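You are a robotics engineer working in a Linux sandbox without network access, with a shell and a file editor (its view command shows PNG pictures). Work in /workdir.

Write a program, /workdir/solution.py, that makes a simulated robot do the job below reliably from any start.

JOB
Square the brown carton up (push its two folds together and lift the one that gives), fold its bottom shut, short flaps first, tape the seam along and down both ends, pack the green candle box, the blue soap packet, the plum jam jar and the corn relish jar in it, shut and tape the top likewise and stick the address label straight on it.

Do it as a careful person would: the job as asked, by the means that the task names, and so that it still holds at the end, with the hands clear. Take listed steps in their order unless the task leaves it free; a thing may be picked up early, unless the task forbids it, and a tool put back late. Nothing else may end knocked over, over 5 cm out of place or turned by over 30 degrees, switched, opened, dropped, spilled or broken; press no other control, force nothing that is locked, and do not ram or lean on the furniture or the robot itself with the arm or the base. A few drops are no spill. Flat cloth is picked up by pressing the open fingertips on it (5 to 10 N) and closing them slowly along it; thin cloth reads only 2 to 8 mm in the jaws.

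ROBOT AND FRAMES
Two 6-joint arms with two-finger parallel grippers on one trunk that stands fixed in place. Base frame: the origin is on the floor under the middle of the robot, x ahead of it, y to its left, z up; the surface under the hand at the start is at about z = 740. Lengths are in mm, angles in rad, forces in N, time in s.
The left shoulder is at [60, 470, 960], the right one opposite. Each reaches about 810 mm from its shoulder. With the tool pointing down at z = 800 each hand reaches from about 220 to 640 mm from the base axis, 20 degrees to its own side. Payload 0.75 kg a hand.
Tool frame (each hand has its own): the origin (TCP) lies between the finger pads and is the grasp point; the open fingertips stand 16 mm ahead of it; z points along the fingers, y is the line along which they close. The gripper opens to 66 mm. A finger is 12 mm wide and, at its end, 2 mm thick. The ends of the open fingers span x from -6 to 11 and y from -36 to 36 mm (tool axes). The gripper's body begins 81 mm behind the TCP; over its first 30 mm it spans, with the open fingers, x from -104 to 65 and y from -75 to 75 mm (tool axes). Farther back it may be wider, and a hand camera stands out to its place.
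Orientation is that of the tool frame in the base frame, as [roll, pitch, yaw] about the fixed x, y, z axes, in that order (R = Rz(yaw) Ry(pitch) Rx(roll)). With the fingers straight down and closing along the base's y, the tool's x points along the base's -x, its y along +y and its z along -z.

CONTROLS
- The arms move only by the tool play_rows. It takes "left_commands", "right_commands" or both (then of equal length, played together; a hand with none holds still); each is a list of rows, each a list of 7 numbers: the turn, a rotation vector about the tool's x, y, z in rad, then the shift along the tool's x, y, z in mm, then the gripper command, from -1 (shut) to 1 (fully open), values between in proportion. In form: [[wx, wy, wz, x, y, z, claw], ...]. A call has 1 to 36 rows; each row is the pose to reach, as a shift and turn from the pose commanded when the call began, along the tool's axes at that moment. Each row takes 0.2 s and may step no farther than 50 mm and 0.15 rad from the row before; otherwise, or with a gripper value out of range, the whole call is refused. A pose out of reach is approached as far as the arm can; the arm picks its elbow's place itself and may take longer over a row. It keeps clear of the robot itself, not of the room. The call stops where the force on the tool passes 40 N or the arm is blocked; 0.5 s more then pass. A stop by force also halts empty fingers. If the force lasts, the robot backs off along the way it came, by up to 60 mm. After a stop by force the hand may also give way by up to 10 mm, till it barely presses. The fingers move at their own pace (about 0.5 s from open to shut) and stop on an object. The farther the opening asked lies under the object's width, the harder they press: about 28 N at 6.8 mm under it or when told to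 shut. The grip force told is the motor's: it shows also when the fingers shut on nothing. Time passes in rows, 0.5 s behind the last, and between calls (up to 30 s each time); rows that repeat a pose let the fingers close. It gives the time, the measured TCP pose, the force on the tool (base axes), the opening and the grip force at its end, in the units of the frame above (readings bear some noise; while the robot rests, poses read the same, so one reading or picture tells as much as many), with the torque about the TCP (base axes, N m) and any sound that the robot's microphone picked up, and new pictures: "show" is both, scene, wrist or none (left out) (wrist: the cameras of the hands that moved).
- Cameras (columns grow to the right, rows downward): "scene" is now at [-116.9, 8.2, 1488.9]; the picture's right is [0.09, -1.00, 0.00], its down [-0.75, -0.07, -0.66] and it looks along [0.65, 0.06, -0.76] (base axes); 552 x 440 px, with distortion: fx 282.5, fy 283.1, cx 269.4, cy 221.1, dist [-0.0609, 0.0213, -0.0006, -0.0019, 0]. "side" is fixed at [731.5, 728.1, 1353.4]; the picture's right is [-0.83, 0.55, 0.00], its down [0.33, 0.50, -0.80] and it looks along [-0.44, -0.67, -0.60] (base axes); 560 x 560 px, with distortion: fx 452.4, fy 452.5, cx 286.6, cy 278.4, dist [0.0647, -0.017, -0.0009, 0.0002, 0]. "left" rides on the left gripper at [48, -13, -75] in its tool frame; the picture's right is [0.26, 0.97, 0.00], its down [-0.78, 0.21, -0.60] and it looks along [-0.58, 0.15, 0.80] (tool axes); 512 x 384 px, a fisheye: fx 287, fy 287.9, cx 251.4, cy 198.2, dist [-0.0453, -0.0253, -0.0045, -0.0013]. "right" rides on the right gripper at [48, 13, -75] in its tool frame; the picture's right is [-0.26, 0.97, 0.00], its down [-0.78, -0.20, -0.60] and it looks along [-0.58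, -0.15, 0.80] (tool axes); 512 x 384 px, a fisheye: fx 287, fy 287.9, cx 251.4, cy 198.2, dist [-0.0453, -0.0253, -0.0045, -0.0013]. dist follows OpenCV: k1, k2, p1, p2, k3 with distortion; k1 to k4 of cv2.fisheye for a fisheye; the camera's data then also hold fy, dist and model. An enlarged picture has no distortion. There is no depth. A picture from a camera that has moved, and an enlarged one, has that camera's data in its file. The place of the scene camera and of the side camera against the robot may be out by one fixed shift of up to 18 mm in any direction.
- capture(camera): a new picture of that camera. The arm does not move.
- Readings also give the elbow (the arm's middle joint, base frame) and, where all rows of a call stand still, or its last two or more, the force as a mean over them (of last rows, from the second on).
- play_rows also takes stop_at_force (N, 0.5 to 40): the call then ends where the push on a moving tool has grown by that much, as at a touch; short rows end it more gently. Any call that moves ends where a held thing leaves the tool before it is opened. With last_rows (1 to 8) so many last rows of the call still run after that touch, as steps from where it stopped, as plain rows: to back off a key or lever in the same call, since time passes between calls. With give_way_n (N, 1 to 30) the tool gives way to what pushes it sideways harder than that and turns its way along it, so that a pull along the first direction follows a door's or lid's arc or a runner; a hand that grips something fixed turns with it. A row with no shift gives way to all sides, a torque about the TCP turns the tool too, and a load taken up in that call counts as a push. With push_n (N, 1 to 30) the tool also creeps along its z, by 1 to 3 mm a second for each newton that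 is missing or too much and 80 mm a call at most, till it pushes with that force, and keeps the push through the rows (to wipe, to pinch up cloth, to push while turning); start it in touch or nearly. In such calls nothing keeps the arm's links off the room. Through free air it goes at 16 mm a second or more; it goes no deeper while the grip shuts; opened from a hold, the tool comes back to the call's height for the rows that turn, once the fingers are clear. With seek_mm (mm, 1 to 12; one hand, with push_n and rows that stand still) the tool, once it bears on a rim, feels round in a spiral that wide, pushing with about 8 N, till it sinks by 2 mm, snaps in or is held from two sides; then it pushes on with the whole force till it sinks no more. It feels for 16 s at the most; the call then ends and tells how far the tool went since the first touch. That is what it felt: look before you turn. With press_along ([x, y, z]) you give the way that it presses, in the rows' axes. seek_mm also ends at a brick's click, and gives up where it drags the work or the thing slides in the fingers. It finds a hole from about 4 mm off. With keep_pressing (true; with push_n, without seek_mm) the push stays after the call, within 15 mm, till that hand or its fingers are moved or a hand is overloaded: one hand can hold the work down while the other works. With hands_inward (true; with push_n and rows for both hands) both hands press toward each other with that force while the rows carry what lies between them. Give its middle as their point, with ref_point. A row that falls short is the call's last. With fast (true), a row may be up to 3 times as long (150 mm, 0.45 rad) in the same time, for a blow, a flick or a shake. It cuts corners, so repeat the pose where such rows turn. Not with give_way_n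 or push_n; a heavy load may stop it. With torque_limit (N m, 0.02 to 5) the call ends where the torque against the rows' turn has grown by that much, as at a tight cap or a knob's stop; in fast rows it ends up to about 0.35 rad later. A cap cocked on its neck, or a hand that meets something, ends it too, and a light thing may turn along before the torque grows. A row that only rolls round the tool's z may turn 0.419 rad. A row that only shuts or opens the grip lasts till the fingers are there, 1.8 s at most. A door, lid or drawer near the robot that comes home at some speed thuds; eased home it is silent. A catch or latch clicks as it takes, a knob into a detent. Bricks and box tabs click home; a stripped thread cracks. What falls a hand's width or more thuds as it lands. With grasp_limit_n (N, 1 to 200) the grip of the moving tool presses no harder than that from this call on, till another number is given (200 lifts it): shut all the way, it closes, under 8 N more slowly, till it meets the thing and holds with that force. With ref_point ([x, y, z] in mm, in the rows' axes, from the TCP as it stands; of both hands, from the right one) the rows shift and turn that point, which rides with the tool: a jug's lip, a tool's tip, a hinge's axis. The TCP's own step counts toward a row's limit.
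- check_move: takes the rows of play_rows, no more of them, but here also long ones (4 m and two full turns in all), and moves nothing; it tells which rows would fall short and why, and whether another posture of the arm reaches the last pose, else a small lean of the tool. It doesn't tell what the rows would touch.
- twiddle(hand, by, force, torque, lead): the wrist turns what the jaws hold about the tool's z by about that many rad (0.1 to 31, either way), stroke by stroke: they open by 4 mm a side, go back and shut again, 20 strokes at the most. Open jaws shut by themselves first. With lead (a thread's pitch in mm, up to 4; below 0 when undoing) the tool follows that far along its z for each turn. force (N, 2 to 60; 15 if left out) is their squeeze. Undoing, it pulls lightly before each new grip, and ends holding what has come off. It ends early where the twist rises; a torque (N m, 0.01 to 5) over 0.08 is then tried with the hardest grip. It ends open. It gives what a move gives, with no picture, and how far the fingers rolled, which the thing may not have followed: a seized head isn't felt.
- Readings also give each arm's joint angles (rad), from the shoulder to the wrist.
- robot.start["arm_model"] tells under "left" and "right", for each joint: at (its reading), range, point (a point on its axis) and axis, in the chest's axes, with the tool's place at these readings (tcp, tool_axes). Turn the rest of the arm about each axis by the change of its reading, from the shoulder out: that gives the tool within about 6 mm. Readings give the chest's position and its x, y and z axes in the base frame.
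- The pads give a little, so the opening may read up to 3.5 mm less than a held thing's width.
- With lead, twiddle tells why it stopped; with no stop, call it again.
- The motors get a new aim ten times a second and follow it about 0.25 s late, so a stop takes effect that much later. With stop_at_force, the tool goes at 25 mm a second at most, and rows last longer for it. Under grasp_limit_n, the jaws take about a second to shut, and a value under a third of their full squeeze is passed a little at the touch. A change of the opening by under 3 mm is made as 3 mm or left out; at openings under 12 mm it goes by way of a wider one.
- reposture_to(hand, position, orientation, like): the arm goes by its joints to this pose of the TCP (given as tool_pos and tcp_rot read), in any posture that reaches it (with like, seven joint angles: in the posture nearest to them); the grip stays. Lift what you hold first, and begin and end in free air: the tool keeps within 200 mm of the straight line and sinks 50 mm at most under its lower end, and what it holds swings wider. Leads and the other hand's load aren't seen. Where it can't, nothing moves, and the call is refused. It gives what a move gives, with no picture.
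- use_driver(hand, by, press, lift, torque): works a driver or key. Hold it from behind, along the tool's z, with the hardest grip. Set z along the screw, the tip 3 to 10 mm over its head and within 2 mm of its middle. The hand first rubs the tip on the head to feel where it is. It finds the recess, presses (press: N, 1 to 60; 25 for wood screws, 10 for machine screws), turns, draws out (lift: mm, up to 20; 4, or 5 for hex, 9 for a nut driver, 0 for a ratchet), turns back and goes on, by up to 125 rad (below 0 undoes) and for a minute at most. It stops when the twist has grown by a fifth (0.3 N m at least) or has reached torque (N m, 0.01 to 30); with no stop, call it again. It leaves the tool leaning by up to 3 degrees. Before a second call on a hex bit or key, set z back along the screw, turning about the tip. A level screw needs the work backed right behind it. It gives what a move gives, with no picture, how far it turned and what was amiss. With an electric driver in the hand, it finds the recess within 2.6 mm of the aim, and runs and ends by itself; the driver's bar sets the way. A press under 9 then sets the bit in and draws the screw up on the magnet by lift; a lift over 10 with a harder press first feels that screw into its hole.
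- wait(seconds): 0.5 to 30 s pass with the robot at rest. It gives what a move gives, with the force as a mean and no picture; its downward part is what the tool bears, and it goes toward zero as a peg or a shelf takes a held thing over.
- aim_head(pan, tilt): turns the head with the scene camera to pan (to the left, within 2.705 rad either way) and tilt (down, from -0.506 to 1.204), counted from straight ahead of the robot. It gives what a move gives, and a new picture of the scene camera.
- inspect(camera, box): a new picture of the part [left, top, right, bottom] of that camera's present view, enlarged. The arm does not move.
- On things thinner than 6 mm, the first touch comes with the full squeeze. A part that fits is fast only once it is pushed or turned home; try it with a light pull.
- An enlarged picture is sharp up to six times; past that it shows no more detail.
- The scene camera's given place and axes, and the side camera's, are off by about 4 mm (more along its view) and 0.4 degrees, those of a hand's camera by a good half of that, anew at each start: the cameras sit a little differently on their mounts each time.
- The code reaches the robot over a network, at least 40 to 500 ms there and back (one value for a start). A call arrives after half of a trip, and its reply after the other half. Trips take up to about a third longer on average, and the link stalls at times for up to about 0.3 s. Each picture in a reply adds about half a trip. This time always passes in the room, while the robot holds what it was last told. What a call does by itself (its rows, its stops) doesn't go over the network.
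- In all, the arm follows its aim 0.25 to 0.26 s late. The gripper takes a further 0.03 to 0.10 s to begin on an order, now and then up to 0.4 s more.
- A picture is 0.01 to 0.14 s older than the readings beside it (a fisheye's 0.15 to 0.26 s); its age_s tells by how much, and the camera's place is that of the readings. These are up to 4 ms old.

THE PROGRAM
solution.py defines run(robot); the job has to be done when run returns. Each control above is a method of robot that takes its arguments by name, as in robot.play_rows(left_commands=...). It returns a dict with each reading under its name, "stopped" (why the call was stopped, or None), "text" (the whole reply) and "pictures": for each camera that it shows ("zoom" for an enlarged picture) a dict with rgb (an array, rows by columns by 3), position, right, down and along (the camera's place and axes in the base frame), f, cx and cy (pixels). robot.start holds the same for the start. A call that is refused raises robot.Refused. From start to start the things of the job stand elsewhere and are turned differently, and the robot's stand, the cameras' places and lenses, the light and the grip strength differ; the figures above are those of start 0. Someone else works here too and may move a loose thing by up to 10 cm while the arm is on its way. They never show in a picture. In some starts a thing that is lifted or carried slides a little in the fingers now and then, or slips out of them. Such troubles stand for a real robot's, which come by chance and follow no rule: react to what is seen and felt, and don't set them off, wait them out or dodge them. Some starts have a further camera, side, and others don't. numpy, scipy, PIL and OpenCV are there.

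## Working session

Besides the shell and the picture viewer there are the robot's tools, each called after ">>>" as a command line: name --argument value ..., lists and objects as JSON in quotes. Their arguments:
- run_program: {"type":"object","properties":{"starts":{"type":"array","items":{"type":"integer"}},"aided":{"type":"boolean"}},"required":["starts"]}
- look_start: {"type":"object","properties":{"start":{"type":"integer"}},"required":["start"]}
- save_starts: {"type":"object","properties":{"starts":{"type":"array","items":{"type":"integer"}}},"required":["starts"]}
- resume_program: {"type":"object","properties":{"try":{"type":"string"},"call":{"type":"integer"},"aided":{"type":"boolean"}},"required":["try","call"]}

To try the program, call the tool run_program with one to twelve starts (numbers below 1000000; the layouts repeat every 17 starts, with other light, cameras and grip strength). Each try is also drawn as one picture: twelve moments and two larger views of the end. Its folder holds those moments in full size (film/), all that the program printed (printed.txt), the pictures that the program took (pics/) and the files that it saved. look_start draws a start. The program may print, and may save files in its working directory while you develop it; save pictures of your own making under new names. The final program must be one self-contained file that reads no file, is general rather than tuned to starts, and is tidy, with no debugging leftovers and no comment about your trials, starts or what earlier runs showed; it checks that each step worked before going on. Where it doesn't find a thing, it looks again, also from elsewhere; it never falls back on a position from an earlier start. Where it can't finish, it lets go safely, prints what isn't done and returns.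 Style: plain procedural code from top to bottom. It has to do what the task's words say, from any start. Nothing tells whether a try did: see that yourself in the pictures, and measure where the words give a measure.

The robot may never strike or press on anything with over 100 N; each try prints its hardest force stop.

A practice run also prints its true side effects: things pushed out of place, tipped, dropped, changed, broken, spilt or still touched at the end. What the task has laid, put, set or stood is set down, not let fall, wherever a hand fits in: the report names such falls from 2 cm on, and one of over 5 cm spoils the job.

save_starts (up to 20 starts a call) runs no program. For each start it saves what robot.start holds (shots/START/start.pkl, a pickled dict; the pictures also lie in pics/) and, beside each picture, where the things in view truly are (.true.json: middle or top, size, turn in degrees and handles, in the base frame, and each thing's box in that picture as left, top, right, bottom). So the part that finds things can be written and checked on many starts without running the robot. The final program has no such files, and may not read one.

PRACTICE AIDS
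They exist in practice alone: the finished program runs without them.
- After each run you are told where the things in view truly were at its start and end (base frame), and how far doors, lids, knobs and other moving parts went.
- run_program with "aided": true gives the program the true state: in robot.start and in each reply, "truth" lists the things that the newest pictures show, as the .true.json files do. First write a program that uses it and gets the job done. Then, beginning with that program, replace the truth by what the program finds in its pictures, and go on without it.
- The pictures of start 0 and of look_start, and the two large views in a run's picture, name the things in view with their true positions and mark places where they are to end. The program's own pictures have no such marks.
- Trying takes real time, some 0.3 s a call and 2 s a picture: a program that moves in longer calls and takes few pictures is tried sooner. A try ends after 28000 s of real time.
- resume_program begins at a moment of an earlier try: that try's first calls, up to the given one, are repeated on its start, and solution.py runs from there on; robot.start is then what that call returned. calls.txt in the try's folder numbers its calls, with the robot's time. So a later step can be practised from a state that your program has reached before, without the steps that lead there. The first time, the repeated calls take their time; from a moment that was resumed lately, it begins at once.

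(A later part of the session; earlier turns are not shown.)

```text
truly, parts that move: brown carton left wall turns from 90 (shut) to 0 (open) degrees: 2 at the start, 2 to 135 on the way, 89.6 at the end; brown carton back wall turns from 90 (shut) to 0 (open) degrees: 178 at the start, 45 to 178 on the way, 90.4 at the end; brown carton front top flap turns from 90 (shut) to 0 (open) degrees: 0 at the start, -85.9 to 90.3 on the way, 90.1 at the end; brown carton left top flap turns from 90 (shut) to 0 (open) degrees: 0 at the start, 0 to 163.3 on the way, 92.4 at the end; brown carton front bottom flap turns from 90 (shut) to 0 (open) degrees: 0 at the start, -1.1 to 90.4 on the way, 90 at the end; brown carton left bottom flap turns from 90 (shut) to 0 (open) degrees: 0 at the start, 0 to 170.5 on the way, 89.7 at the end; brown carton back top flap turns from 90 (shut) to 0 (open) degrees: 0 at the start, -77.7 to 90.3 on the way, 90.2 at the end; brown carton back bottom flap turns from 90 (shut) to 0 (open) degrees: 0 at the start, -11.4 to 90.3 on the way, 90 at the end
The carton is packed, taped and labelled.

start 261: the program ran to its end; ended at 1160 s after 609 calls; force stops 0; side effects: none; picture: runs/145_start261/film.png
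truly, at the start (base frame, mm): brown carton middle [306.0, -20.0, 742.0], turned -93.0 degrees; green candle box middle [287.0, 407.0, 760.0], turned 162.0 degrees; brown carton inside top [262.0, -18.0, 828.0], turned -93.0 degrees; blue soap packet middle [327.0, 176.0, 755.0], turned 84.0 degrees; plum jam jar middle [253.0, 296.0, 773.0], turned 9.0 degrees; corn relish jar middle [242.0, 206.0, 773.0], turned -81.0 degrees; address label middle [434.0, -411.0, 815.0], turned -126.0 degrees; red tape gun middle [498.0, 318.0, 769.0], turned -81.0 degrees; brown carton left wall middle [308.0, 15.0, 749.0], turned to 2.0 degrees (shut 90.0, open 0.0); brown carton left bottom flap middle [218.0, 20.0, 749.0], turned to 0.0 degrees (shut 90.0, open 0.0); brown carton front bottom flap middle [213.0, -15.0, 742.0], turned to 0.0 degrees (shut 90.0, open 0.0); brown carton back wall middle [298.0, -189.0, 752.0], turned to 178.0 degrees (shut 90.0, open 0.0); brown carton left top flap middle [398.0, 11.0, 749.0], turned to 0.0 degrees (shut 90.0, open 0.0); brown carton front top flap middle [400.0, -24.0, 742.0], turned to 0.0 degrees (shut 90.0, open 0.0); brown carton back bottom flap middle [204.0, -185.0, 752.0], turned to 0.0 degrees (shut 90.0, open 0.0); brown carton back top flap middle [392.0, -194.0, 752.0], turned to 0.0 degrees (shut 90.0, open 0.0)
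truly, at the end (base frame, mm): brown carton middle [336.0, 79.0, 792.0], turned 42.0 degrees; green candle box middle [466.0, 1.0, 767.0], turned 42.0 degrees; brown carton inside top [393.0, 14.0, 748.0], turned 42.0 degrees; blue soap packet middle [464.0, 1.0, 802.0], turned -140.0 degrees; plum jam jar middle [435.0, 78.0, 781.0], turned -160.0 degrees; corn relish jar middle [377.0, 31.0, 777.0], turned -69.0 degrees; address label middle [423.0, -13.0, 845.0], turned -49.0 degrees; label feeder middle [455.0, -426.0, 777.0], turned -126.0 degrees
truly, parts that move: brown carton left wall turns from 90 (shut) to 0 (open) degrees: 2 at the start, 2 to 135 on the way, 88.1 at the end; brown carton left bottom flap turns from 90 (shut) to 0 (open) degrees: 0 at the start, 0 to 172 on the way, 89.7 at the end; brown carton front bottom flap turns from 90 (shut) to 0 (open) degrees: 0 at the start, -1.1 to 90.4 on the way, 90 at the end; brown carton back wall turns from 90 (shut) to 0 (open) degrees: 178 at the start, 45 to 178 on the way, 91.9 at the end; brown carton left top flap turns from 90 (shut) to 0 (open) degrees: 0 at the start, 0 to 163.3 on the way, 92.5 at the end; brown carton front top flap turns from 90 (shut) to 0 (open) degrees: 0 at the start, -84.8 to 90.4 on the way, 90.1 at the end; brown carton back bottom flap turns from 90 (shut) to 0 (open) degrees: 0 at the start, -13.8 to 90.3 on the way, 90 at the end; brown carton back top flap turns from 90 (shut) to 0 (open) degrees: 0 at the start, -78 to 90.3 on the way, 90.2 at the end
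The carton is packed, taped and labelled.

start 263: the program ran to its end; ended at 1411 s after 637 calls; force stops 0; side effects: none; picture: runs/145_start263/film.png
truly, at the start (base frame, mm): brown carton middle [447.0, -31.0, 742.0], turned -68.0 degrees; green candle box middle [499.0, 329.0, 760.0], turned -92.0 degrees; brown carton inside top [405.0, -47.0, 828.0], turned -68.0 degrees; blue soap packet middle [513.0, 203.0, 755.0], turned 61.0 degrees; plum jam jar middle [382.0, 314.0, 773.0], turned -113.0 degrees; corn relish jar middle [398.0, 206.0, 773.0], turned -77.0 degrees; address label middle [656.0, -368.0, 815.0], turned -80.0 degrees; brown carton left bottom flap middle [350.0, -31.0, 749.0], turned to 0.0 degrees (shut 90.0, open 0.0); brown carton front bottom flap middle [359.0, -65.0, 742.0], turned to 0.0 degrees (shut 90.0, open 0.0); brown carton left wall middle [434.0, 2.0, 749.0], turned to 2.0 degrees (shut 90.0, open 0.0); brown carton back bottom flap middle [422.0, -223.0, 752.0], turned to 0.0 degrees (shut 90.0, open 0.0); brown carton back wall middle [509.0, -188.0, 752.0], turned to 178.0 degrees (shut 90.0, open 0.0); brown carton left top flap middle [517.0, 35.0, 749.0], turned to 0.0 degrees (shut 90.0, open 0.0); brown carton front top flap middle [534.0, 4.0, 742.0], turned to 0.0 degrees (shut 90.0, open 0.0); brown carton back top flap middle [596.0, -154.0, 752.0], turned to 0.0 degrees (shut 90.0, open 0.0); red tape gun middle [654.0, 310.0, 769.0], turned -82.0 degrees
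truly, at the end (base frame, mm): brown carton middle [339.0, 77.0, 792.0], turned 41.0 degrees; green candle box middle [459.0, -5.0, 767.0], turned 46.0 degrees; brown carton inside top [395.0, 11.0, 748.0], turned 41.0 degrees; blue soap packet middle [457.0, -9.0, 802.0], turned -145.0 degrees; plum jam jar middle [435.0, 74.0, 781.0], turned -62.0 degrees; corn relish jar middle [379.0, 28.0, 777.0], turned -65.0 degrees; address label middle [424.0, -19.0, 845.0], turned -49.0 degrees
truly, parts that move: brown carton left bottom flap turns from 90 (shut) to 0 (open) degrees: 0 at the start, 0 to 171.9 on the way, 89.7 at the end; brown carton front bottom flap turns from 90 (shut) to 0 (open) degrees: 0 at the start, -1.1 to 90.4 on the way, 90 at the end; brown carton left wall turns from 90 (shut) to 0 (open) degrees: 2 at the start, 2 to 135 on the way, 87.7 at the end; brown carton back bottom flap turns from 90 (shut) to 0 (open) degrees: 0 at the start, -11.5 to 90.3 on the way, 90 at the end; brown carton back wall turns from 90 (shut) to 0 (open) degrees: 178 at the start, 45 to 178 on the way, 92.3 at the end; brown carton left top flap turns from 90 (shut) to 0 (open) degrees: 0 at the start, 0 to 163.3 on the way, 93.4 at the end; brown carton front top flap turns from 90 (shut) to 0 (open) degrees: 0 at the start, -82.9 to 90.4 on the way, 90.1 at the end; brown carton back top flap turns from 90 (shut) to 0 (open) degrees: 0 at the start, -74.8 to 90.2 on the way, 90.2 at the end
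The carton is packed, taped and labelled.

start 264: the program ran to its end; ended at 1174 s after 702 calls; force stops 2, the hardest at 40 N; side effects: none; picture: runs/145_start264/film.png
truly, at the start (base frame, mm): green candle box middle [473.0, 333.0, 760.0], turned -102.0 degrees; brown carton inside top [424.0, -68.0, 828.0], turned -109.0 degrees; blue soap packet middle [472.0, 110.0, 755.0], turned -12.0 degrees; plum jam jar middle [369.0, 322.0, 773.0], turned -14.0 degrees; corn relish jar middle [360.0, 135.0, 773.0], turned 38.0 degrees; address label middle [574.0, -412.0, 815.0], turned -79.0 degrees; brown carton back bottom flap middle [322.0, -213.0, 752.0], turned to 0.0 degrees (shut 90.0, open 0.0); brown carton front bottom flap middle [377.0, -52.0, 742.0], turned to 0.0 degrees (shut 90.0, open 0.0); brown carton left bottom flap middle [392.0, -20.0, 749.0], turned to 0.0 degrees (shut 90.0, open 0.0); brown carton right bottom flap middle [315.0, -247.0, 745.0], turned to -0.0 degrees (shut 90.0, open 0.0); brown carton back wall middle [411.0, -243.0, 752.0], turned to 178.0 degrees (shut 90.0, open 0.0); brown carton left wall middle [477.0, -49.0, 749.0], turned to 2.0 degrees (shut 90.0, open 0.0); brown carton right wall middle [400.0, -276.0, 745.0], turned to 2.0 degrees (shut 90.0, open 0.0); brown carton back top flap middle [500.0, -273.0, 752.0], turned to 0.0 degrees (shut 90.0, open 0.0); brown carton front top flap middle [555.0, -112.0, 742.0], turned to 0.0 degrees (shut 90.0, open 0.0); brown carton left top flap middle [562.0, -78.0, 749.0], turned to 0.0 degrees (shut 90.0, open 0.0)
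truly, at the end (base frame, mm): brown carton middle [321.0, 86.0, 792.0], turned 47.0 degrees; green candle box middle [452.0, 13.0, 767.0], turned -134.0 degrees; brown carton inside top [384.0, 26.0, 748.0], turned 47.0 degrees; blue soap packet middle [452.0, 17.0, 802.0], turned -133.0 degrees; plum jam jar middle [412.0, 91.0, 781.0], turned 2.0 degrees; corn relish jar middle [363.0, 36.0, 777.0], turned 84.0 degrees; address label middle [413.0, -1.0, 845.0], turned -43.0 degrees; label feeder middle [599.0, -407.0, 777.0], turned -79.0 degrees
truly, parts that move: brown carton back bottom flap turns from 90 (shut) to 0 (open) degrees: 0 at the start, -14.4 to 90.9 on the way, 90 at the end; brown carton front bottom flap turns from 90 (shut) to 0 (open) degrees: 0 at the start, -0.6 to 90.9 on the way, 90 at the end; brown carton left bottom flap turns from 90 (shut) to 0 (open) degrees: 0 at the start, -1 to 172 on the way, 96.7 at the end; brown carton right bottom flap turns from 90 (shut) to 0 (open) degrees: -0 at the start, -0 to 172 on the way, 89.7 at the end; brown carton back wall turns from 90 (shut) to 0 (open) degrees: 178 at the start, 45 to 178 on the way, 90.1 at the end; brown carton left wall turns from 90 (shut) to 0 (open) degrees: 2 at the start, 2 to 135 on the way, 89.9 at the end; brown carton right wall turns from 90 (shut) to 0 (open) degrees: 2 at the start, 2 to 135 on the way, 89.9 at the end; brown carton back top flap turns from 90 (shut) to 0 (open) degrees: 0 at the start, -78.9 to 90.3 on the way, 90.2 at the end
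open_carton: stopped in row 1 (left hand): the force on the tool passed its limit at 40 N (the readings are from after the stop); the commanded pose is now the measured one
open_carton: stopped in row 1 (right hand): the force on the tool passed its limit at 40 N (the readings are from after the stop); the commanded pose is now the measured one
The carton is packed, taped and labelled.

start 265: the program ran to its end; ended at 1263 s after 600 calls; force stops 0; side effects: none; picture: runs/145_start265/film.png
truly, at the start (base frame, mm): brown carton middle [458.0, -57.0, 742.0], turned -93.0 degrees; green candle box middle [422.0, 253.0, 760.0], turned -20.0 degrees; brown carton inside top [413.0, -55.0, 828.0], turned -93.0 degrees; blue soap packet middle [459.0, 398.0, 755.0], turned 127.0 degrees; plum jam jar middle [347.0, 357.0, 773.0], turned 126.0 degrees; corn relish jar middle [340.0, 148.0, 773.0], turned -83.0 degrees; address label middle [463.0, -422.0, 815.0], turned -121.0 degrees; brown carton left bottom flap middle [369.0, -18.0, 749.0], turned to 0.0 degrees (shut 90.0, open 0.0); brown carton front bottom flap middle [364.0, -53.0, 742.0], turned to 0.0 degrees (shut 90.0, open 0.0); brown carton back bottom flap middle [356.0, -222.0, 752.0], turned to 0.0 degrees (shut 90.0, open 0.0); brown carton left wall middle [459.0, -22.0, 749.0], turned to 2.0 degrees (shut 90.0, open 0.0); brown carton right bottom flap middle [359.0, -258.0, 745.0], turned to -0.0 degrees (shut 90.0, open 0.0); brown carton back wall middle [450.0, -226.0, 752.0], turned to 178.0 degrees (shut 90.0, open 0.0); red tape gun middle [620.0, 272.0, 769.0], turned -94.0 degrees; brown carton right wall middle [449.0, -262.0, 745.0], turned to 2.0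 degrees (shut 90.0, open 0.0); brown carton left top flap middle [549.0, -25.0, 749.0], turned to 0.0 degrees (shut 90.0, open 0.0)
truly, at the end (base frame, mm): brown carton middle [346.0, 70.0, 792.0], turned 48.0 degrees; green candle box middle [478.0, -1.0, 767.0], turned -131.0 degrees; brown carton inside top [410.0, 12.0, 748.0], turned 48.0 degrees; blue soap packet middle [480.0, -1.0, 802.0], turned 49.0 degrees; plum jam jar middle [439.0, 74.0, 781.0], turned 83.0 degrees; corn relish jar middle [392.0, 19.0, 777.0], turned -97.0 degrees; address label middle [448.0, -12.0, 845.0], turned -42.0 degrees; label feeder middle [485.0, -435.0, 777.0], turned -121.0 degrees
truly, parts that move: brown carton left bottom flap turns from 90 (shut) to 0 (open) degrees: 0 at the start, 0 to 170.5 on the way, 89.7 at the end; brown carton front bottom flap turns from 90 (shut) to 0 (open) degrees: 0 at the start, -0.1 to 90.5 on the way, 90 at the end; brown carton back bottom flap turns from 90 (shut) to 0 (open) degrees: 0 at the start, -12.9 to 90.3 on the way, 90 at the end; brown carton left wall turns from 90 (shut) to 0 (open) degrees: 2 at the start, 2 to 135 on the way, 90.8 at the end; brown carton right bottom flap turns from 90 (shut) to 0 (open) degrees: -0 at the start, -0 to 172 on the way, 89.7 at the end; brown carton back wall turns from 90 (shut) to 0 (open) degrees: 178 at the start, 45 to 178 on the way, 89.2 at the end; brown carton right wall turns from 90 (shut) to 0 (open) degrees: 2 at the start, 2 to 135 on the way, 90.8 at the end; brown carton left top flap turns from 90 (shut) to 0 (open) degrees: 0 at the start, 0 to 163.7 on the way, 93.4 at the end
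The carton is packed, taped and labelled.

start 266: the program ran to its end; ended at 1088 s after 607 calls; force stops 0; side effects: none; picture: runs/145_start266/film.png
truly, at the start (base frame, mm): brown carton middle [322.0, 52.0, 742.0], turned -80.0 degrees; green candle box middle [359.0, 437.0, 760.0], turned -92.0 degrees; brown carton inside top [278.0, 45.0, 828.0], turned -80.0 degrees; blue soap packet middle [363.0, 340.0, 755.0], turned -1.0 degrees; plum jam jar middle [282.0, 440.0, 773.0], turned -179.0 degrees; corn relish jar middle [273.0, 312.0, 773.0], turned -25.0 degrees; address label middle [407.0, -308.0, 815.0], turned -123.0 degrees; brown carton front bottom flap middle [229.0, 37.0, 742.0], turned to 0.0 degrees (shut 90.0, open 0.0); brown carton left wall middle [316.0, 87.0, 749.0], turned to 2.0 degrees (shut 90.0, open 0.0); brown carton left bottom flap middle [227.0, 72.0, 749.0], turned to 0.0 degrees (shut 90.0, open 0.0); brown carton back wall middle [351.0, -115.0, 752.0], turned to 178.0 degrees (shut 90.0, open 0.0); brown carton back bottom flap middle [258.0, -131.0, 752.0], turned to 0.0 degrees (shut 90.0, open 0.0); red tape gun middle [517.0, 445.0, 769.0], turned -100.0 degrees; brown carton right wall middle [356.0, -150.0, 745.0], turned to 2.0 degrees (shut 90.0, open 0.0); brown carton right bottom flap middle [268.0, -165.0, 745.0], turned to -0.0 degrees (shut 90.0, open 0.0); brown carton front top flap middle [414.0, 68.0, 742.0], turned to 0.0 degrees (shut 90.0, open 0.0)
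truly, at the end (base frame, mm): brown carton middle [316.0, 82.0, 792.0], turned 45.0 degrees; green candle box middle [439.0, -1.0, 767.0], turned 45.0 degrees; brown carton inside top [377.0, 20.0, 748.0], turned 45.0 degrees; blue soap packet middle [441.0, 6.0, 802.0], turned 46.0 degrees; plum jam jar middle [407.0, 80.0, 781.0], turned 105.0 degrees; corn relish jar middle [361.0, 36.0, 777.0], turned 20.0 degrees; address label middle [412.0, -5.0, 845.0], turned -45.0 degrees; label feeder middle [429.0, -322.0, 777.0], turned -123.0 degrees; red tape gun middle [513.0, 449.0, 769.0], turned -100.0 degrees
truly, parts that move: brown carton front bottom flap turns from 90 (shut) to 0 (open) degrees: 0 at the start, -0.9 to 90.5 on the way, 90 at the end; brown carton left wall turns from 90 (shut) to 0 (open) degrees: 2 at the start, 2 to 135 on the way, 90.3 at the end; brown carton left bottom flap turns from 90 (shut) to 0 (open) degrees: 0 at the start, 0 to 170.2 on the way, 89.7 at the end; brown carton back wall turns from 90 (shut) to 0 (open) degrees: 178 at the start, 45 to 178 on the way, 89.7 at the end; brown carton back bottom flap turns from 90 (shut) to 0 (open) degrees: 0 at the start, -14.1 to 90.4 on the way, 90 at the end; brown carton right wall turns from 90 (shut) to 0 (open) degrees: 2 at the start, 2 to 135 on the way, 90.3 at the end; brown carton right bottom flap turns from 90 (shut) to 0 (open) degrees: -0 at the start, -0 to 172 on the way, 89.7 at the end; brown carton front top flap turns from 90 (shut) to 0 (open) degrees: 0 at the start, -85.9 to 90.3 on the way, 90.1 at the end
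The carton is packed, taped and labelled.

start 268: the program ran to its end; ended at 1150 s after 593 calls; force stops 0; side effects: none; picture: runs/145_start268/film.png
truly, at the start (base frame, mm): green candle box middle [461.0, 463.0, 760.0], turned -77.0 degrees; brown carton inside top [425.0, 98.0, 828.0], turned -109.0 degrees; blue soap packet middle [373.0, 302.0, 755.0], turned 78.0 degrees; plum jam jar middle [478.0, 327.0, 773.0], turned 92.0 degrees; corn relish jar middle [337.0, 486.0, 773.0], turned 129.0 degrees; address label middle [430.0, -314.0, 815.0], turned -68.0 degrees; brown carton back bottom flap middle [324.0, -47.0, 752.0], turned to 0.0 degrees (shut 90.0, open 0.0); brown carton back wall middle [413.0, -77.0, 752.0], turned to 178.0 degrees (shut 90.0, open 0.0); brown carton right bottom flap middle [316.0, -82.0, 745.0], turned to -0.0 degrees (shut 90.0, open 0.0); brown carton right wall middle [401.0, -111.0, 745.0], turned to 2.0 degrees (shut 90.0, open 0.0); brown carton front bottom flap middle [379.0, 114.0, 742.0], turned to 0.0 degrees (shut 90.0, open 0.0); brown carton left bottom flap middle [394.0, 146.0, 749.0], turned to 0.0 degrees (shut 90.0, open 0.0); brown carton back top flap middle [502.0, -108.0, 752.0], turned to 0.0 degrees (shut 90.0, open 0.0); brown carton left wall middle [479.0, 117.0, 749.0], turned to 2.0 degrees (shut 90.0, open 0.0); brown carton front top flap middle [556.0, 53.0, 742.0], turned to 0.0 degrees (shut 90.0, open 0.0); brown carton left top flap middle [564.0, 87.0, 749.0], turned to 0.0 degrees (shut 90.0, open 0.0)
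truly, at the end (base frame, mm): brown carton middle [345.0, 81.0, 792.0], turned 42.0 degrees; green candle box middle [462.0, 1.0, 767.0], turned 43.0 degrees; brown carton inside top [402.0, 17.0, 748.0], turned 42.0 degrees; blue soap packet middle [469.0, -1.0, 802.0], turned -136.0 degrees; plum jam jar middle [440.0, 80.0, 781.0], turned 75.0 degrees; corn relish jar middle [390.0, 37.0, 777.0], turned 113.0 degrees; address label middle [435.0, -9.0, 845.0], turned -48.0 degrees; label feeder middle [454.0, -304.0, 777.0], turned -68.0 degrees
truly, parts that move: brown carton back bottom flap turns from 90 (shut) to 0 (open) degrees: 0 at the start, -13.6 to 90.3 on the way, 90 at the end; brown carton back wall turns from 90 (shut) to 0 (open) degrees: 178 at the start, 45 to 178 on the way, 91.6 at the end; brown carton right bottom flap turns from 90 (shut) to 0 (open) degrees: -0 at the start, -0 to 172 on the way, 89.7 at the end; brown carton right wall turns from 90 (shut) to 0 (open) degrees: 2 at the start, 2 to 135 on the way, 88.4 at the end; brown carton front bottom flap turns from 90 (shut) to 0 (open) degrees: 0 at the start, -0.8 to 90.4 on the way, 90 at the end; brown carton left bottom flap turns from 90 (shut) to 0 (open) degrees: 0 at the start, 0 to 172 on the way, 89.7 at the end; brown carton back top flap turns from 90 (shut) to 0 (open) degrees: 0 at the start, -78.2 to 90.3 on the way, 90.1 at the end; brown carton left wall turns from 90 (shut) to 0 (open) degrees: 2 at the start, 2 to 135 on the way, 88.4 at the end
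The carton is packed, taped and labelled.

start 270: the program ran to its end; ended at 1848 s after 913 calls; force stops 1, the hardest at 44 N; side effects: none; picture: runs/145_start270/film.png
truly, at the start (base frame, mm): brown carton middle [345.0, 48.0, 742.0], turned -75.0 degrees; green candle box middle [300.0, 455.0, 760.0], turned -8.0 degrees; brown carton inside top [302.0, 36.0, 828.0], turned -75.0 degrees; blue soap packet middle [450.0, 298.0, 755.0], turned -113.0 degrees; plum jam jar middle [313.0, 335.0, 773.0], turned -75.0 degrees; corn relish jar middle [274.0, 252.0, 773.0], turned -113.0 degrees; address label middle [401.0, -343.0, 815.0], turned -126.0 degrees; brown carton back wall middle [389.0, -116.0, 752.0], turned to 178.0 degrees (shut 90.0, open 0.0); brown carton left wall middle [336.0, 81.0, 749.0], turned to 2.0 degrees (shut 90.0, open 0.0); brown carton front bottom flap middle [254.0, 23.0, 742.0], turned to 0.0 degrees (shut 90.0, open 0.0); brown carton back bottom flap middle [299.0, -141.0, 752.0], turned to 0.0 degrees (shut 90.0, open 0.0); brown carton left bottom flap middle [249.0, 58.0, 749.0], turned to 0.0 degrees (shut 90.0, open 0.0); brown carton front top flap middle [435.0, 72.0, 742.0], turned to 0.0 degrees (shut 90.0, open 0.0); brown carton right wall middle [398.0, -151.0, 745.0], turned to 2.0 degrees (shut 90.0, open 0.0); brown carton back top flap middle [480.0, -92.0, 752.0], turned to 0.0 degrees (shut 90.0, open 0.0); brown carton left top flap middle [422.0, 105.0, 749.0], turned to 0.0 degrees (shut 90.0, open 0.0)
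truly, at the end (base frame, mm): brown carton middle [301.0, 26.0, 792.0], turned 39.0 degrees; green candle box middle [416.0, -62.0, 767.0], turned -138.0 degrees; brown carton inside top [355.0, -41.0, 748.0], turned 39.0 degrees; blue soap packet middle [425.0, -56.0, 802.0], turned -139.0 degrees; plum jam jar middle [396.0, 17.0, 781.0], turned -98.0 degrees; corn relish jar middle [335.0, -24.0, 777.0], turned -135.0 degrees; address label middle [383.0, -75.0, 845.0], turned -50.0 degrees; label feeder middle [421.0, -358.0, 777.0], turned -126.0 degrees; red tape gun middle [418.0, 312.0, 767.0], turned 83.0 degrees
truly, parts that move: brown carton back wall turns from 90 (shut) to 0 (open) degrees: 178 at the start, 45 to 178 on the way, 88.1 at the end; brown carton left wall turns from 90 (shut) to 0 (open) degrees: 2 at the start, 2 to 135 on the way, 91.9 at the end; brown carton front bottom flap turns from 90 (shut) to 0 (open) degrees: 0 at the start, -1.1 to 90.3 on the way, 90 at the end; brown carton back bottom flap turns from 90 (shut) to 0 (open) degrees: 0 at the start, -12.1 to 90.3 on the way, 90 at the end; brown carton left bottom flap turns from 90 (shut) to 0 (open) degrees: 0 at the start, 0 to 172 on the way, 89.7 at the end; brown carton front top flap turns from 90 (shut) to 0 (open) degrees: 0 at the start, -86.9 to 90.3 on the way, 90.2 at the end; brown carton right wall turns from 90 (shut) to 0 (open) degrees: 2 at the start, 2 to 135 on the way, 91.9 at the end; brown carton back top flap turns from 90 (shut) to 0 (open) degrees: 0 at the start, -83.5 to 90.3 on the way, 90 at the end
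seal: stopped in row 5 (left hand): the held thing left the tool; the commanded pose is now the measured one
check_gun: the work does not stay put
stopped in row 4 (left hand): the force on the tool passed its limit at 44 N (the readings are from after the stop); the commanded pose is now the measured one
check_gun: the work does not stay put
check_gun: the work does not stay put
check_gun: the work does not stay put
check_gun: the work does not stay put
check_gun: the work does not stay put
Not done: putting the tape gun back

start 271: the program ran to its end; ended at 915 s after 556 calls; force stops 1, the hardest at 40 N; side effects: farm jam was dropped, not set down; plum jam jar was let fall 13 cm into its place; picture: runs/145_start271/film.png
truly, at the start (base frame, mm): brown carton middle [359.0, 124.0, 742.0], turned -88.0 degrees; green candle box middle [450.0, 439.0, 760.0], turned -88.0 degrees; brown carton inside top [315.0, 122.0, 828.0], turned -88.0 degrees; blue soap packet middle [396.0, 326.0, 755.0], turned 16.0 degrees; plum jam jar middle [299.0, 486.0, 773.0], turned -104.0 degrees; corn relish jar middle [288.0, 373.0, 773.0], turned 111.0 degrees; address label middle [448.0, -246.0, 815.0], turned -77.0 degrees; brown carton back bottom flap middle [272.0, -49.0, 752.0], turned to 0.0 degrees (shut 90.0, open 0.0); brown carton back wall middle [365.0, -46.0, 752.0], turned to 178.0 degrees (shut 90.0, open 0.0); brown carton front bottom flap middle [266.0, 121.0, 742.0], turned to 0.0 degrees (shut 90.0, open 0.0); brown carton left bottom flap middle [268.0, 156.0, 749.0], turned to 0.0 degrees (shut 90.0, open 0.0); brown carton left wall middle [358.0, 159.0, 749.0], turned to 2.0 degrees (shut 90.0, open 0.0); brown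 carton back top flap middle [459.0, -42.0, 752.0], turned to 0.0 degrees (shut 90.0, open 0.0); brown carton front top flap middle [453.0, 127.0, 742.0], turned to 0.0 degrees (shut 90.0, open 0.0); brown carton left top flap middle [448.0, 162.0, 749.0], turned to 0.0 degrees (shut 90.0, open 0.0); red tape gun middle [585.0, 490.0, 769.0], turned -95.0 degrees
truly, at the end (base frame, mm): brown carton middle [302.0, 94.0, 792.0], turned 43.0 degrees; green candle box middle [424.0, 15.0, 769.0], turned 42.0 degrees; brown carton inside top [361.0, 31.0, 748.0], turned 43.0 degrees; blue soap packet middle [415.0, 13.0, 804.0], turned 42.0 degrees; plum jam jar middle [346.0, 512.0, 765.0], turned -166.0 degrees; corn relish jar middle [288.0, 373.0, 773.0], turned 111.0 degrees; address label middle [451.0, -260.0, 815.0], turned -76.0 degrees; red tape gun middle [590.0, 489.0, 769.0], turned -96.0 degrees
truly, parts that move: brown carton back bottom flap turns from 90 (shut) to 0 (open) degrees: 0 at the start, -14.4 to 90.8 on the way, 90.4 at the end; brown carton back wall turns from 90 (shut) to 0 (open) degrees: 178 at the start, 45 to 178 on the way, 90.4 at the end; brown carton front bottom flap turns from 90 (shut) to 0 (open) degrees: 0 at the start, -0.9 to 90.7 on the way, 90.4 at the end; brown carton left bottom flap turns from 90 (shut) to 0 (open) degrees: 0 at the start, 0 to 169.9 on the way, 92.5 at the end; brown carton left wall turns from 90 (shut) to 0 (open) degrees: 2 at the start, 2 to 135 on the way, 89.6 at the end; brown carton back top flap turns from 90 (shut) to 0 (open) degrees: 0 at the start, -77.6 to 2 on the way, -37.6 at the end; brown carton front top flap turns from 90 (shut) to 0 (open) degrees: 0 at the start, -85.8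 to 1.3 on the way, -42 at the end; brown carton left top flap turns from 90 (shut) to 0 (open) degrees: 0 at the start, 0 to 0.8 on the way, 0.7 at the end
pack: stopped in row 6 (left hand): the held thing left the tool; the commanded pose is now the measured one
pack: the plum jam jar is not to be seen
pack: the work does not stay put
stopped in row 5 (left hand): the force on the tool passed its limit at 40 N (the readings are from after the stop); the commanded pose is now the measured one
pack: the plum jam jar is not to be seen
pack: the plum jam jar is not to be seen
pack: the plum jam jar is not to be seen
Not done: packing the plum jam jar, packing the corn relish jar, shutting and taping the top, sticking the label on, putting the tape gun back
```

```bash
cd /workdir; export OMP_NUM_THREADS=1; python3 tmp/ends.py 145; cat tmp/ends.py | head -30
```

```text
runs/145_start255 ['357_left.png', '616_left.png']
runs/145_start256 ['310_left.png', '575_left.png']
runs/145_start257 ['359_left.png', '689_left.png']
runs/145_start259 ['330_left.png', '600_left.png']
runs/145_start261 ['351_left.png', '612_left.png']
runs/145_start263 ['342_left.png', '642_left.png']
runs/145_start264 ['429_left.png', '703_left.png']
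runs/145_start265 ['367_left.png', '480_left.png', '611_left.png']
runs/145_start266 ['353_left.png', '606_left.png']
runs/145_start268 ['318_left.png', '594_left.png']
runs/145_start270 ['332_left.png', '444_left.png', '587_left.png']
runs/145_start271 ['330_left.png']
"""ends.py RUN: tmp/m.png finished cartons; tmp/m2.png tape checks (bottom head, bottom far end, top far end)"""
import sys,glob,json,numpy as np; from PIL import Image, ImageDraw
ds=sorted(glob.glob(f'runs/{sys.argv[1]}_*'))
def tile(f,box,size,tag):
    im=Image.open(f).convert('RGB').crop(box).resize(size,Image.LANCZOS); ImageDraw.Draw(im).text((3,3),tag,fill=(255,255,0)); return im
def sheet(ims,cols,out):
    W,H=ims[0].size; M=Image.new('RGB',(W*cols,H*((len(ims)+cols-1)//cols)))
    for k,im in enumerate(ims): M.paste(im,(k%cols*W,k//cols*H))
    M.save(out)
sheet([tile(sorted(glob.glob(d+'/pics/*zoom.png'))[-2],(110,50,450,400),(340,350),d[-3:]) for d in ds],4,'tmp/m.png')
ims=[]
for d in ds:
    fs=sorted(glob.glob(d+'/pics/*.png')); far=[]
    for i,f in enumerate(fs):
        if f.endswith('left.png') and i>25:
            j=json.load(open(f[:-3]+'json'))
            if j['along'][1]<-0.55 and j['position'][2]>900 and j['position'][1]<340 and j['along'][2]>-0.72: far.append(i)
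    print(d,[fs[i][-12:] for i in far])
    if not far: continue
    ims+=[tile(fs[far[0]+1],(110,50,450,420),(205,215),d[-3:]+' bottom'),tile(fs[far[0]],(100,30,420,365),(205,215),'far end'),tile(fs[far[-1]],(100,30,420,365),(205,215),'top far end')]
sheet(ims,9,'tmp/m2.png')
```

View /workdir/runs/145_start270/film.png

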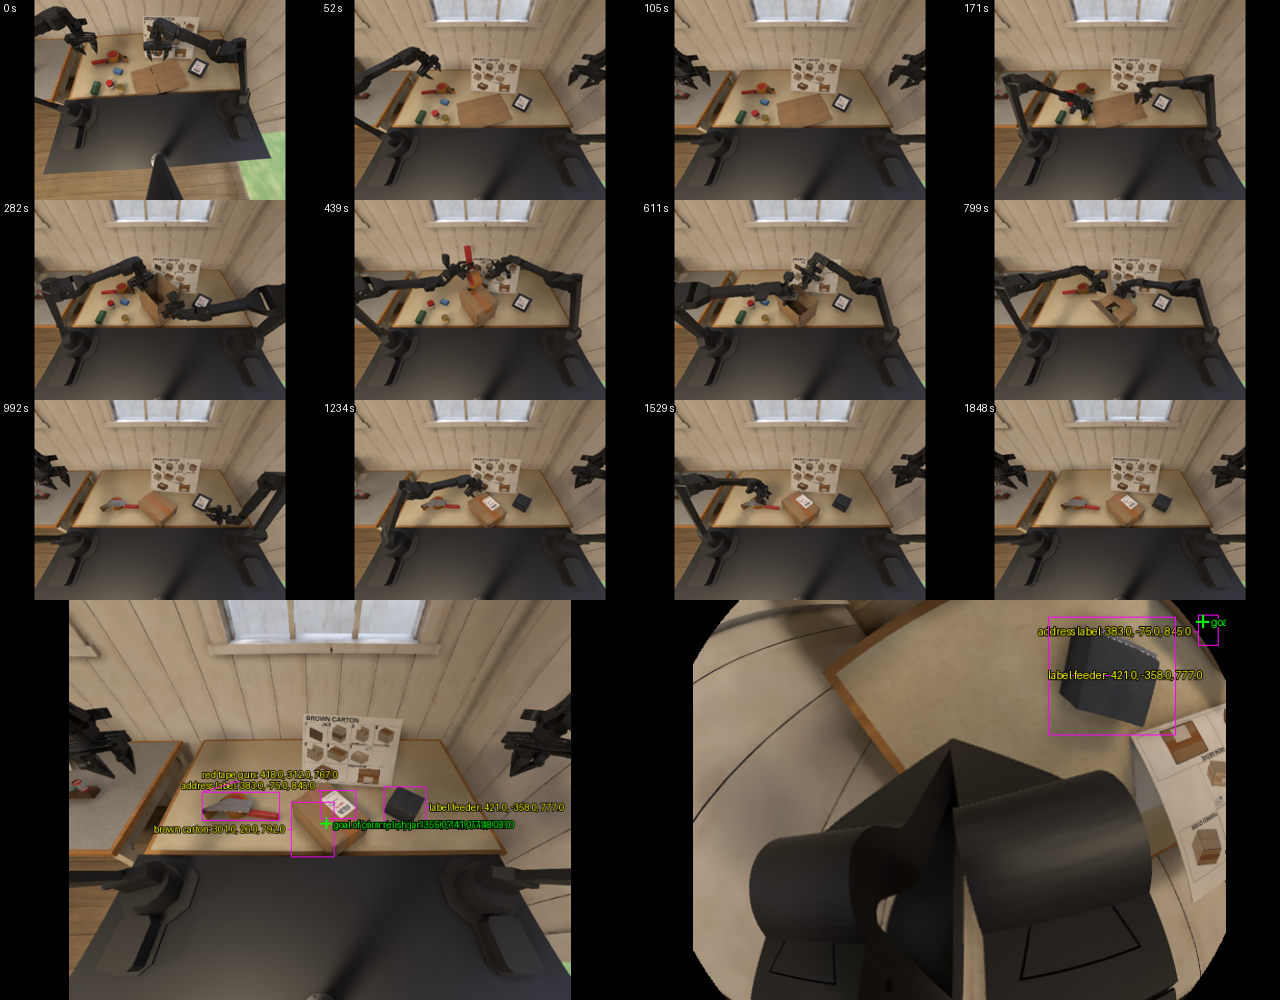

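View /workdir/runs/145_start271/film.png

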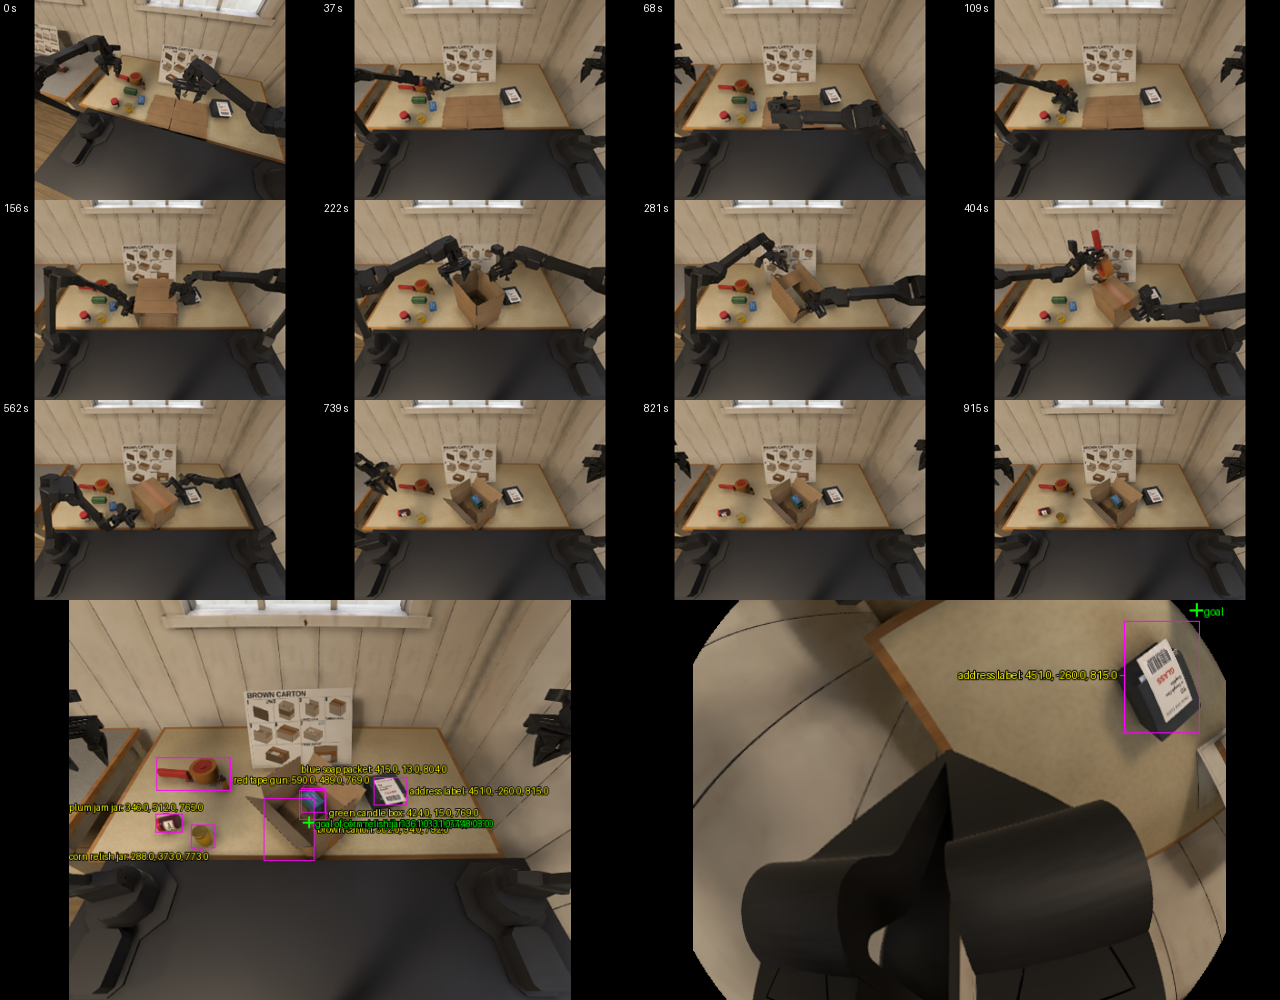

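```bash
cd /workdir; cat work4.py; tail -120 runs/145_start271/calls.txt | head -70 | cut -c1-150
```

```text
# ------------------------------------------------------ the top and the label

LABEL_PLACE = -39.0  # across the carton


def far_flap_keys(azimuth, lean, flip):
    """The shut left fingers fold the far flap and hold it on their own side of the seam."""
    R = slanting(azimuth, lean, flip)
    keys = [tips_at(on_short_flap(1, b, r, fold), R, 0)
            for fold, b, r in ((0, 0, 66), (25, 0, 62), (45, 5, 58), (70, 18, 56), (90, 28, 55), (102, 28, 55))]
    return [shifted(keys[0], 25 * box_axes()[0] + 8 * Z), *keys, shifted(keys[-1], 110 * Z + 10 * box_axes()[1])]


def shut_top():
    """The goods lie under the far flap, so that one is held until the back flap covers it."""
    for _ in range(2):
        if abs(yaw_of(WORLD['box']['u']) - taping_place()[1]) > 7:
            do_if_possible((turn_to, taping_place()[1]))
    keys = approach({'left': lambda: [far_flap_keys(azimuth, lean, flip) for azimuth in (215, 235)
                                      for lean in (35, 28) for flip in (1, -1)],
                     'right': lambda: [creasing_keys(-1, 0, roll, flip)
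                                       for roll in (0, 10, -10, -20) for flip in (1, -1)]}, look_at_carton)
    play({h: k[1:7] for h, k in keys.items()}, step=6)
    set_box(folds=[-40, 95, -40, 92])
    note('short flaps'); peek()
    finish_crease('right', keys['right'], 7)
    back = approach({'right': lambda: [back_flap_keys(-45)]}, look_at_carton, ('carton',))['right']
    move('right', *back[1:-5], step=7)
    set_box(folds=[-40, 90, 88, 92])
    note('back flap'); peek()
    move('left', keys['left'][-1], step=15)
    front = approach({'left': lambda: front_flap_options(-45)}, look_at_carton)['left']
    move('left', *front[1:], step=7)
    hold_seam(back[-5:])


def label_key(centre, yaw, slant, flip, tilt, opening):
    """The key that has the flat label by the right corner of its free end."""
    right, ahead = heading(yaw), heading(yaw + 90)
    R = axes((ahead * sind(slant) - right * cosd(slant)) * cosd(tilt) - Z * sind(tilt), flip * Z)
    return tips_at(centre - 43 * ahead + 16 * right, R, opening)


def labelling_keys(slant, tilt, flip):
    centre, yaw = WORLD['things']['address label']
    pinch, ahead = label_key(centre, yaw, slant, flip, tilt, 36), heading(yaw + 90)
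    there = label_key(at(0, LABEL_PLACE, 0), yaw_of(WORLD['box']['u']) - 90, slant, flip, 4, 0)
    return [shifted(pinch, -45 * pinch[1][:, 2] * [1, 1, 0] - 15 * ahead), pinch, shifted(pinch, 10 * Z - 10 * ahead, 0),
            shifted(pinch, 40 * Z - 20 * ahead, 0), shifted(pinch, 130 * Z - 20 * ahead, 0),
            shifted(there, 110 * Z), shifted(there, 75 * Z), shifted(there, 10 * Z)]


def pressing_options():
    """Two left fingertips press on each quarter of the label."""
    places = [at(a, LABEL_PLACE + b, -6) for a, b in ((28, 10), (-28, 10), (-28, -20), (28, -20))]
    return [[tips_at(place + up * Z, R, 27) for place in places for up in (32, 0, 32)]
            for R in (slanting(-90, lean, flip) for lean in (15, 25, 35) for flip in (1, -1))]


def label_slip(centre, yaw):
    """See how the label, which droops from the fingers, is shifted and turned from where it should be."""
    def model(x):
        ends = np.cumsum([-57 * Y, *[28.5 * turn(X, -share * x[3]) @ Y for share in (0, 0.7, 1.1, 1.25)]], 0)
        strips = np.array([[end + 38 * s * X for end in ends[i:i + 2] for s in (1, -1)] for i in range(4)])
        return list(centre + [x[0], x[1], 0] + strips @ (turn(Z, yaw + x[2]) @ turn(Y, x[4])).T)

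    picture = zoom(centre, 140)
    x, _, match = fit(picture, evidence(picture, like_paper(picture)), model, [0, 0, 0, 24, -4], [8, 8, 8, 6, 2],
                      (40, 30, 20, 12, 8, 5, 4, 4))
    log('   label in hand', x, round(match, 2))
    if match > 0.3:
        return np.append(x[:2] - np.clip(x[:2], -5, 5), 0), x[2]
    place, turned = WORLD['things']['address label']
    if find(zoom(place, 180), 'address label', place, [turned], 40) > 0.3:
        WORLD['label'] = None
        raise Trouble('the label is still on the feeder')
    return np.zeros(3), 0


def check_label():
    picture, yaw = look_at_carton(), yaw_of(WORLD['box']['u']) - 90
    up = (RIM['upright'] + 2 - TABLE - LOOKS['address label'][1]) * Z
    x, match, _ = locate(picture, 2 * like_paper(picture) - 1, lambda x: [thing_parts('address label', x)[0] + up],
                         [(*at(0, LABEL_PLACE, 0)[:2], yaw + more) for more in (0, -15, 15)], [30, 30, 15], 40)
    log('   label on top', where(np.r_[x[:2], 0])[:2], round(x[2] - yaw, 1), round(match, 2))
    if match < 0.5 or abs(x[2] - yaw) > 8:
        raise Trouble('the label is not straight on the carton')


def take_label():
    """Pinch the label's free end and peel it off the feeder."""
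    keys = approach({'right': lambda: [labelling_keys(slant, tilt, flip) for tilt in (10, 22, 30)
                                       for slant in (25, 10, 40, 2) for flip in (1, -1)]},
                    lambda: look_at('address label'), ('carton', 'arm', 'feeder'))['right']
    move('right', keys[1], step=10)
    settle('right'); see_label('at')
    ahead = heading(WORLD['things']['address label'][1] + 90)
    for back in (0, 4, 8):  # jaws that do not shut have caught the feeder's bar as well
        jaws('right', 20)
        WORLD['label'] = keys, at(back, LABEL_PLACE, 0), yaw_of(WORLD['box']['u'])
        move('right', *[shifted(keys[1], 3 * Z - back * ahead, opening) for opening in (20, 20, 0, 0, 0, 0)])
        note('shut')
        if gap('right') < 2.8:
            break
    move('right', *keys[2:5], step=10)


def raise_label():
    jaws('right', 0)
    nudge('right', max(0, TABLE + 205 - aim('right')[0][2]) * Z, step=10)


def lay_label():
    """The right hand lays the label down from its far end on, and the left one holds it there."""
    park('left')
    if not WORLD['label']:
        take_label()
    keys, planned, yaw = WORLD['label']
    move('right', *keys[5:7], step=16)
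    settle('right'); see_label('over')
    shift, twist = label_slip(planned + 75 * Z, yaw - 90)
    look_at_carton()
    u, n = box_axes()
    R = turn(Z, yaw_of(u) - yaw - twist)
    laid = at(0, LABEL_PLACE, 0) + R @ (keys[7][0] - planned - shift), R @ keys[7][1], 0
    move('right', *[shifted(laid, (up - 10) * Z + up**2 / 170 * u) for up in (70, 55, 40, 25, 10)], step=6); see_label('up 10')
    press = approach({'left': pressing_options}, look_at_carton, ('carton',))['left']
    move('left', press[1], step=8)
    bear('left', 14); see_label('held')


def let_label_go():
    WORLD['label'] = None
    move('right', *[shifted(aim('right'), 8 * Z, 16)] * 2)
    withdraw('right', 60, step=8); see_label('gone')
    park('right')
    ease('left')
    nudge('left', 32 * Z, step=10)


def press_label():
    keys = approach({'left': pressing_options}, look_at_carton)['left']
    for i in range(0, len(keys), 3):
        move('left', *keys[i:i + 2], step=10)
        bear('left', 11)
        ease('left')
        move('left', keys[i + 2], step=15)
    withdraw('left', 50)
    park('left'); see_label('end')
    check_label()
437 780.7 s capture
438 782.8 s play_rows
439 784.5 s play_rows
440 785.6 s wait
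441 785.7 s capture
442 787.4 s play_rows
443 790.0 s play_rows
444 791.1 s wait
445 791.2 s capture
446 793.9 s play_rows
447 794.0 s inspect
448 794.2 s inspect
449 794.4 s inspect
450 796.5 s play_rows
451 797.6 s wait
452 797.7 s capture
453 799.9 s play_rows
454 802.7 s play_rows
455 803.8 s wait
456 803.9 s capture
457 807.0 s play_rows
458 807.1 s inspect
459 807.3 s inspect
460 807.5 s inspect
461 809.6 s play_rows
462 810.8 s wait
463 810.9 s capture
464 812.9 s play_rows
465 814.6 s play_rows
466 815.7 s wait
467 815.9 s capture
468 817.6 s play_rows
469 818.8 s play_rows
470 820.2 s play_rows
471 821.4 s play_rows
472 822.8 s play_rows
473 824.4 s play_rows
474 826.0 s play_rows
475 826.1 s inspect
476 826.4 s inspect
477 826.6 s inspect
478 826.9 s inspect
479 827.0 s inspect
480 829.2 s play_rows
481 830.3 s wait
482 830.4 s capture
483 832.5 s play_rows
484 835.3 s play_rows
485 836.4 s wait
486 836.5 s capture
487 839.4 s play_rows
488 839.5 s inspect
489 839.7 s inspect
490 839.9 s inspect
491 842.0 s play_rows
492 843.1 s wait
493 843.2 s capture
494 845.4 s play_rows
495 848.2 s play_rows
496 849.3 s wait
497 849.4 s capture
498 850.3 s play_rows
499 852.3 s play_rows
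500 853.9 s play_rows
501 856.7 s play_rows
502 856.9 s inspect
503 857.1 s inspect
504 857.2 s inspect
505 859.4 s play_rows
506 860.5 s wait
```

```bash
cd /workdir; grep -n "^def \|^# ---" work2.py work3.py work5.py look1.py sight.py | cut -c1-110
```

```text
work2.py:3:# ------------------------------------------------------------------- taping
work2.py:19:def gun_axes(yaw, dip, roll):
work2.py:23:def gun_key(roller, G):
work2.py:30:def taping_key(a, b, c, dip, twist=0, swing=0):
work2.py:37:def raising_keys(centre, yaw, toward, draw):
work2.py:56:def grip(name, options, width, skip=('arm',)):
work2.py:75:def straighten_gun():
work2.py:99:def take_gun():
work2.py:119:def pried():
work2.py:124:def look_at_held_gun():
work2.py:152:def roll(*places, step=8):
work2.py:161:def aim_gun(*place):
work2.py:173:def on_seam(a, c):
work2.py:177:def press_roller(a, force):
work2.py:190:def tab_end():
work2.py:195:def bring_gun():
work2.py:208:def on_near_wall(a, c, twist=0):
work2.py:212:def tape_near_end():
work2.py:233:def tape_along():
work2.py:247:def tape_far_end():
work2.py:285:def lowering_keys():
work2.py:293:def put_gun_back():
work2.py:306:def is_bare(picture, places):
work2.py:318:def bare_places():
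work2.py:328:def bottom_is_up():
work2.py:334:def tape_seam():
work3.py:3:# --------------------------------------------------- turning over and packing
work3.py:11:def flipping_keys(hand, aside, yaw, way, lead, swing, flip):
work3.py:30:def turning_keys(side, yaw, swing, flip):
work3.py:38:def turn_to(yaw):
work3.py:47:def pushing_keys(azimuth, way, swing, lean, flip):
work3.py:53:def push_into_place():
work3.py:69:def turn_over():
work3.py:108:def spreading_keys(side, swing, flip):
work3.py:116:def spread_flaps():
work3.py:127:def grip_on(name, yaw, pitch):
work3.py:133:def grips_on(name, pitch):
work3.py:138:def take(name, options):
work3.py:147:def lower_to(key):
work3.py:154:def let_go(opening):
work3.py:159:def room_at(name, point, low_keys):
work3.py:168:def free_place(name, low_keys):
work3.py:186:def set_aside(name, low_keys):
work3.py:205:def clear_goods():
work3.py:215:def draw_open_carton(middle, yaw):
work3.py:240:def free_grips(name, least):
work3.py:249:def fetch_out(name):
work3.py:259:def packing_keys(name, pitch, offset):
work3.py:271:def pack(name):
work5.py:3:# ------------------------------------------------------------ the whole job
work5.py:5:def draw_gun_clear():
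work5.py:17:def set_down():
work5.py:33:def give_up_load():
work5.py:42:def back_off(hand):
work5.py:49:def stand_back():
work5.py:60:def look_again():
work5.py:69:def attempt(step, *arguments):
work5.py:85:def seal():
work5.py:107:def check_gun():
work5.py:112:def turn_top_up():
work5.py:135:def run(robot):
look1.py:3:# ------------------------------------------------------------------ looking
look1.py:8:def spin(degrees):
look1.py:12:def moved(picture, pivot, change):
look1.py:19:def influences(hand, q):
look1.py:27:def glance(hand):
look1.py:33:def zoom(point, half):
look1.py:44:def viewing_postures(hand, point, direction, spread, distance):
look1.py:60:def view_from_hand(hand, point, direction, distance):
look1.py:68:def views_of(point, half, hands_free):
look1.py:78:def most_unlike(found, count):
look1.py:85:def camera_error(picture, pivot, parts, guess, doubt):
look1.py:92:def solve_errors(views, parts):
look1.py:116:def calibrate():
look1.py:139:def carton_guess(yaw=0, wall=0):
look1.py:145:def find_carton(picture, yaws, walls, reach):
look1.py:156:def look_at_carton(yaws=(0, -12, 12), walls=(0,), reach=130, hands_free=False):
look1.py:167:def likeliest(picture, changes, yaws=(0,)):
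look1.py:179:def set_thing(name, x):
look1.py:190:def find(picture, name, place, yaws, reach):
look1.py:209:def turns_of(name, yaw):
look1.py:215:def look_for(names, place, half, yaw=0):
look1.py:224:def look_at(name):
look1.py:228:def look_at_goods():
look1.py:235:def look_from_hand(name):
look1.py:247:def choose_station():
look1.py:251:def survey():
sight.py:3:# ------------------------------------------------------------------- seeing
sight.py:10:def project(picture, points):
sight.py:15:def on_plane(picture, pixels, height):
sight.py:21:def colour_cast(red, yellow):
sight.py:28:def develop(reply, camera):
sight.py:47:def ramp(value, zero, one):
sight.py:51:def evidence(picture, likeness):
sight.py:59:def sample(image, pixels):
sight.py:63:def outline(picture, parts):
sight.py:85:def find_edges(signs, pixels, normals, reach):
sight.py:100:def fit(picture, signs, model, guess, spread, reaches=(24, 16, 10, 6, 4, 4)):
sight.py:126:def silhouette(picture, parts, scale=1.0):
sight.py:134:def locate(picture, signs, model, guesses, spread, reach):
sight.py:157:# ------------------------------------------------------ what things look like
sight.py:162:def carton_parts(state, x):
sight.py:186:def slab(low, high):
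sight.py:190:def drum(x, y, radius, low, high):
sight.py:194:def like_card(p):
sight.py:206:def like_flat_card(p):
sight.py:213:def like_red(p):
sight.py:217:def like_tape(p):
sight.py:223:def like_paper(p):
sight.py:228:def like_leaflet(p):
sight.py:252:def thing_parts(name, x):
```

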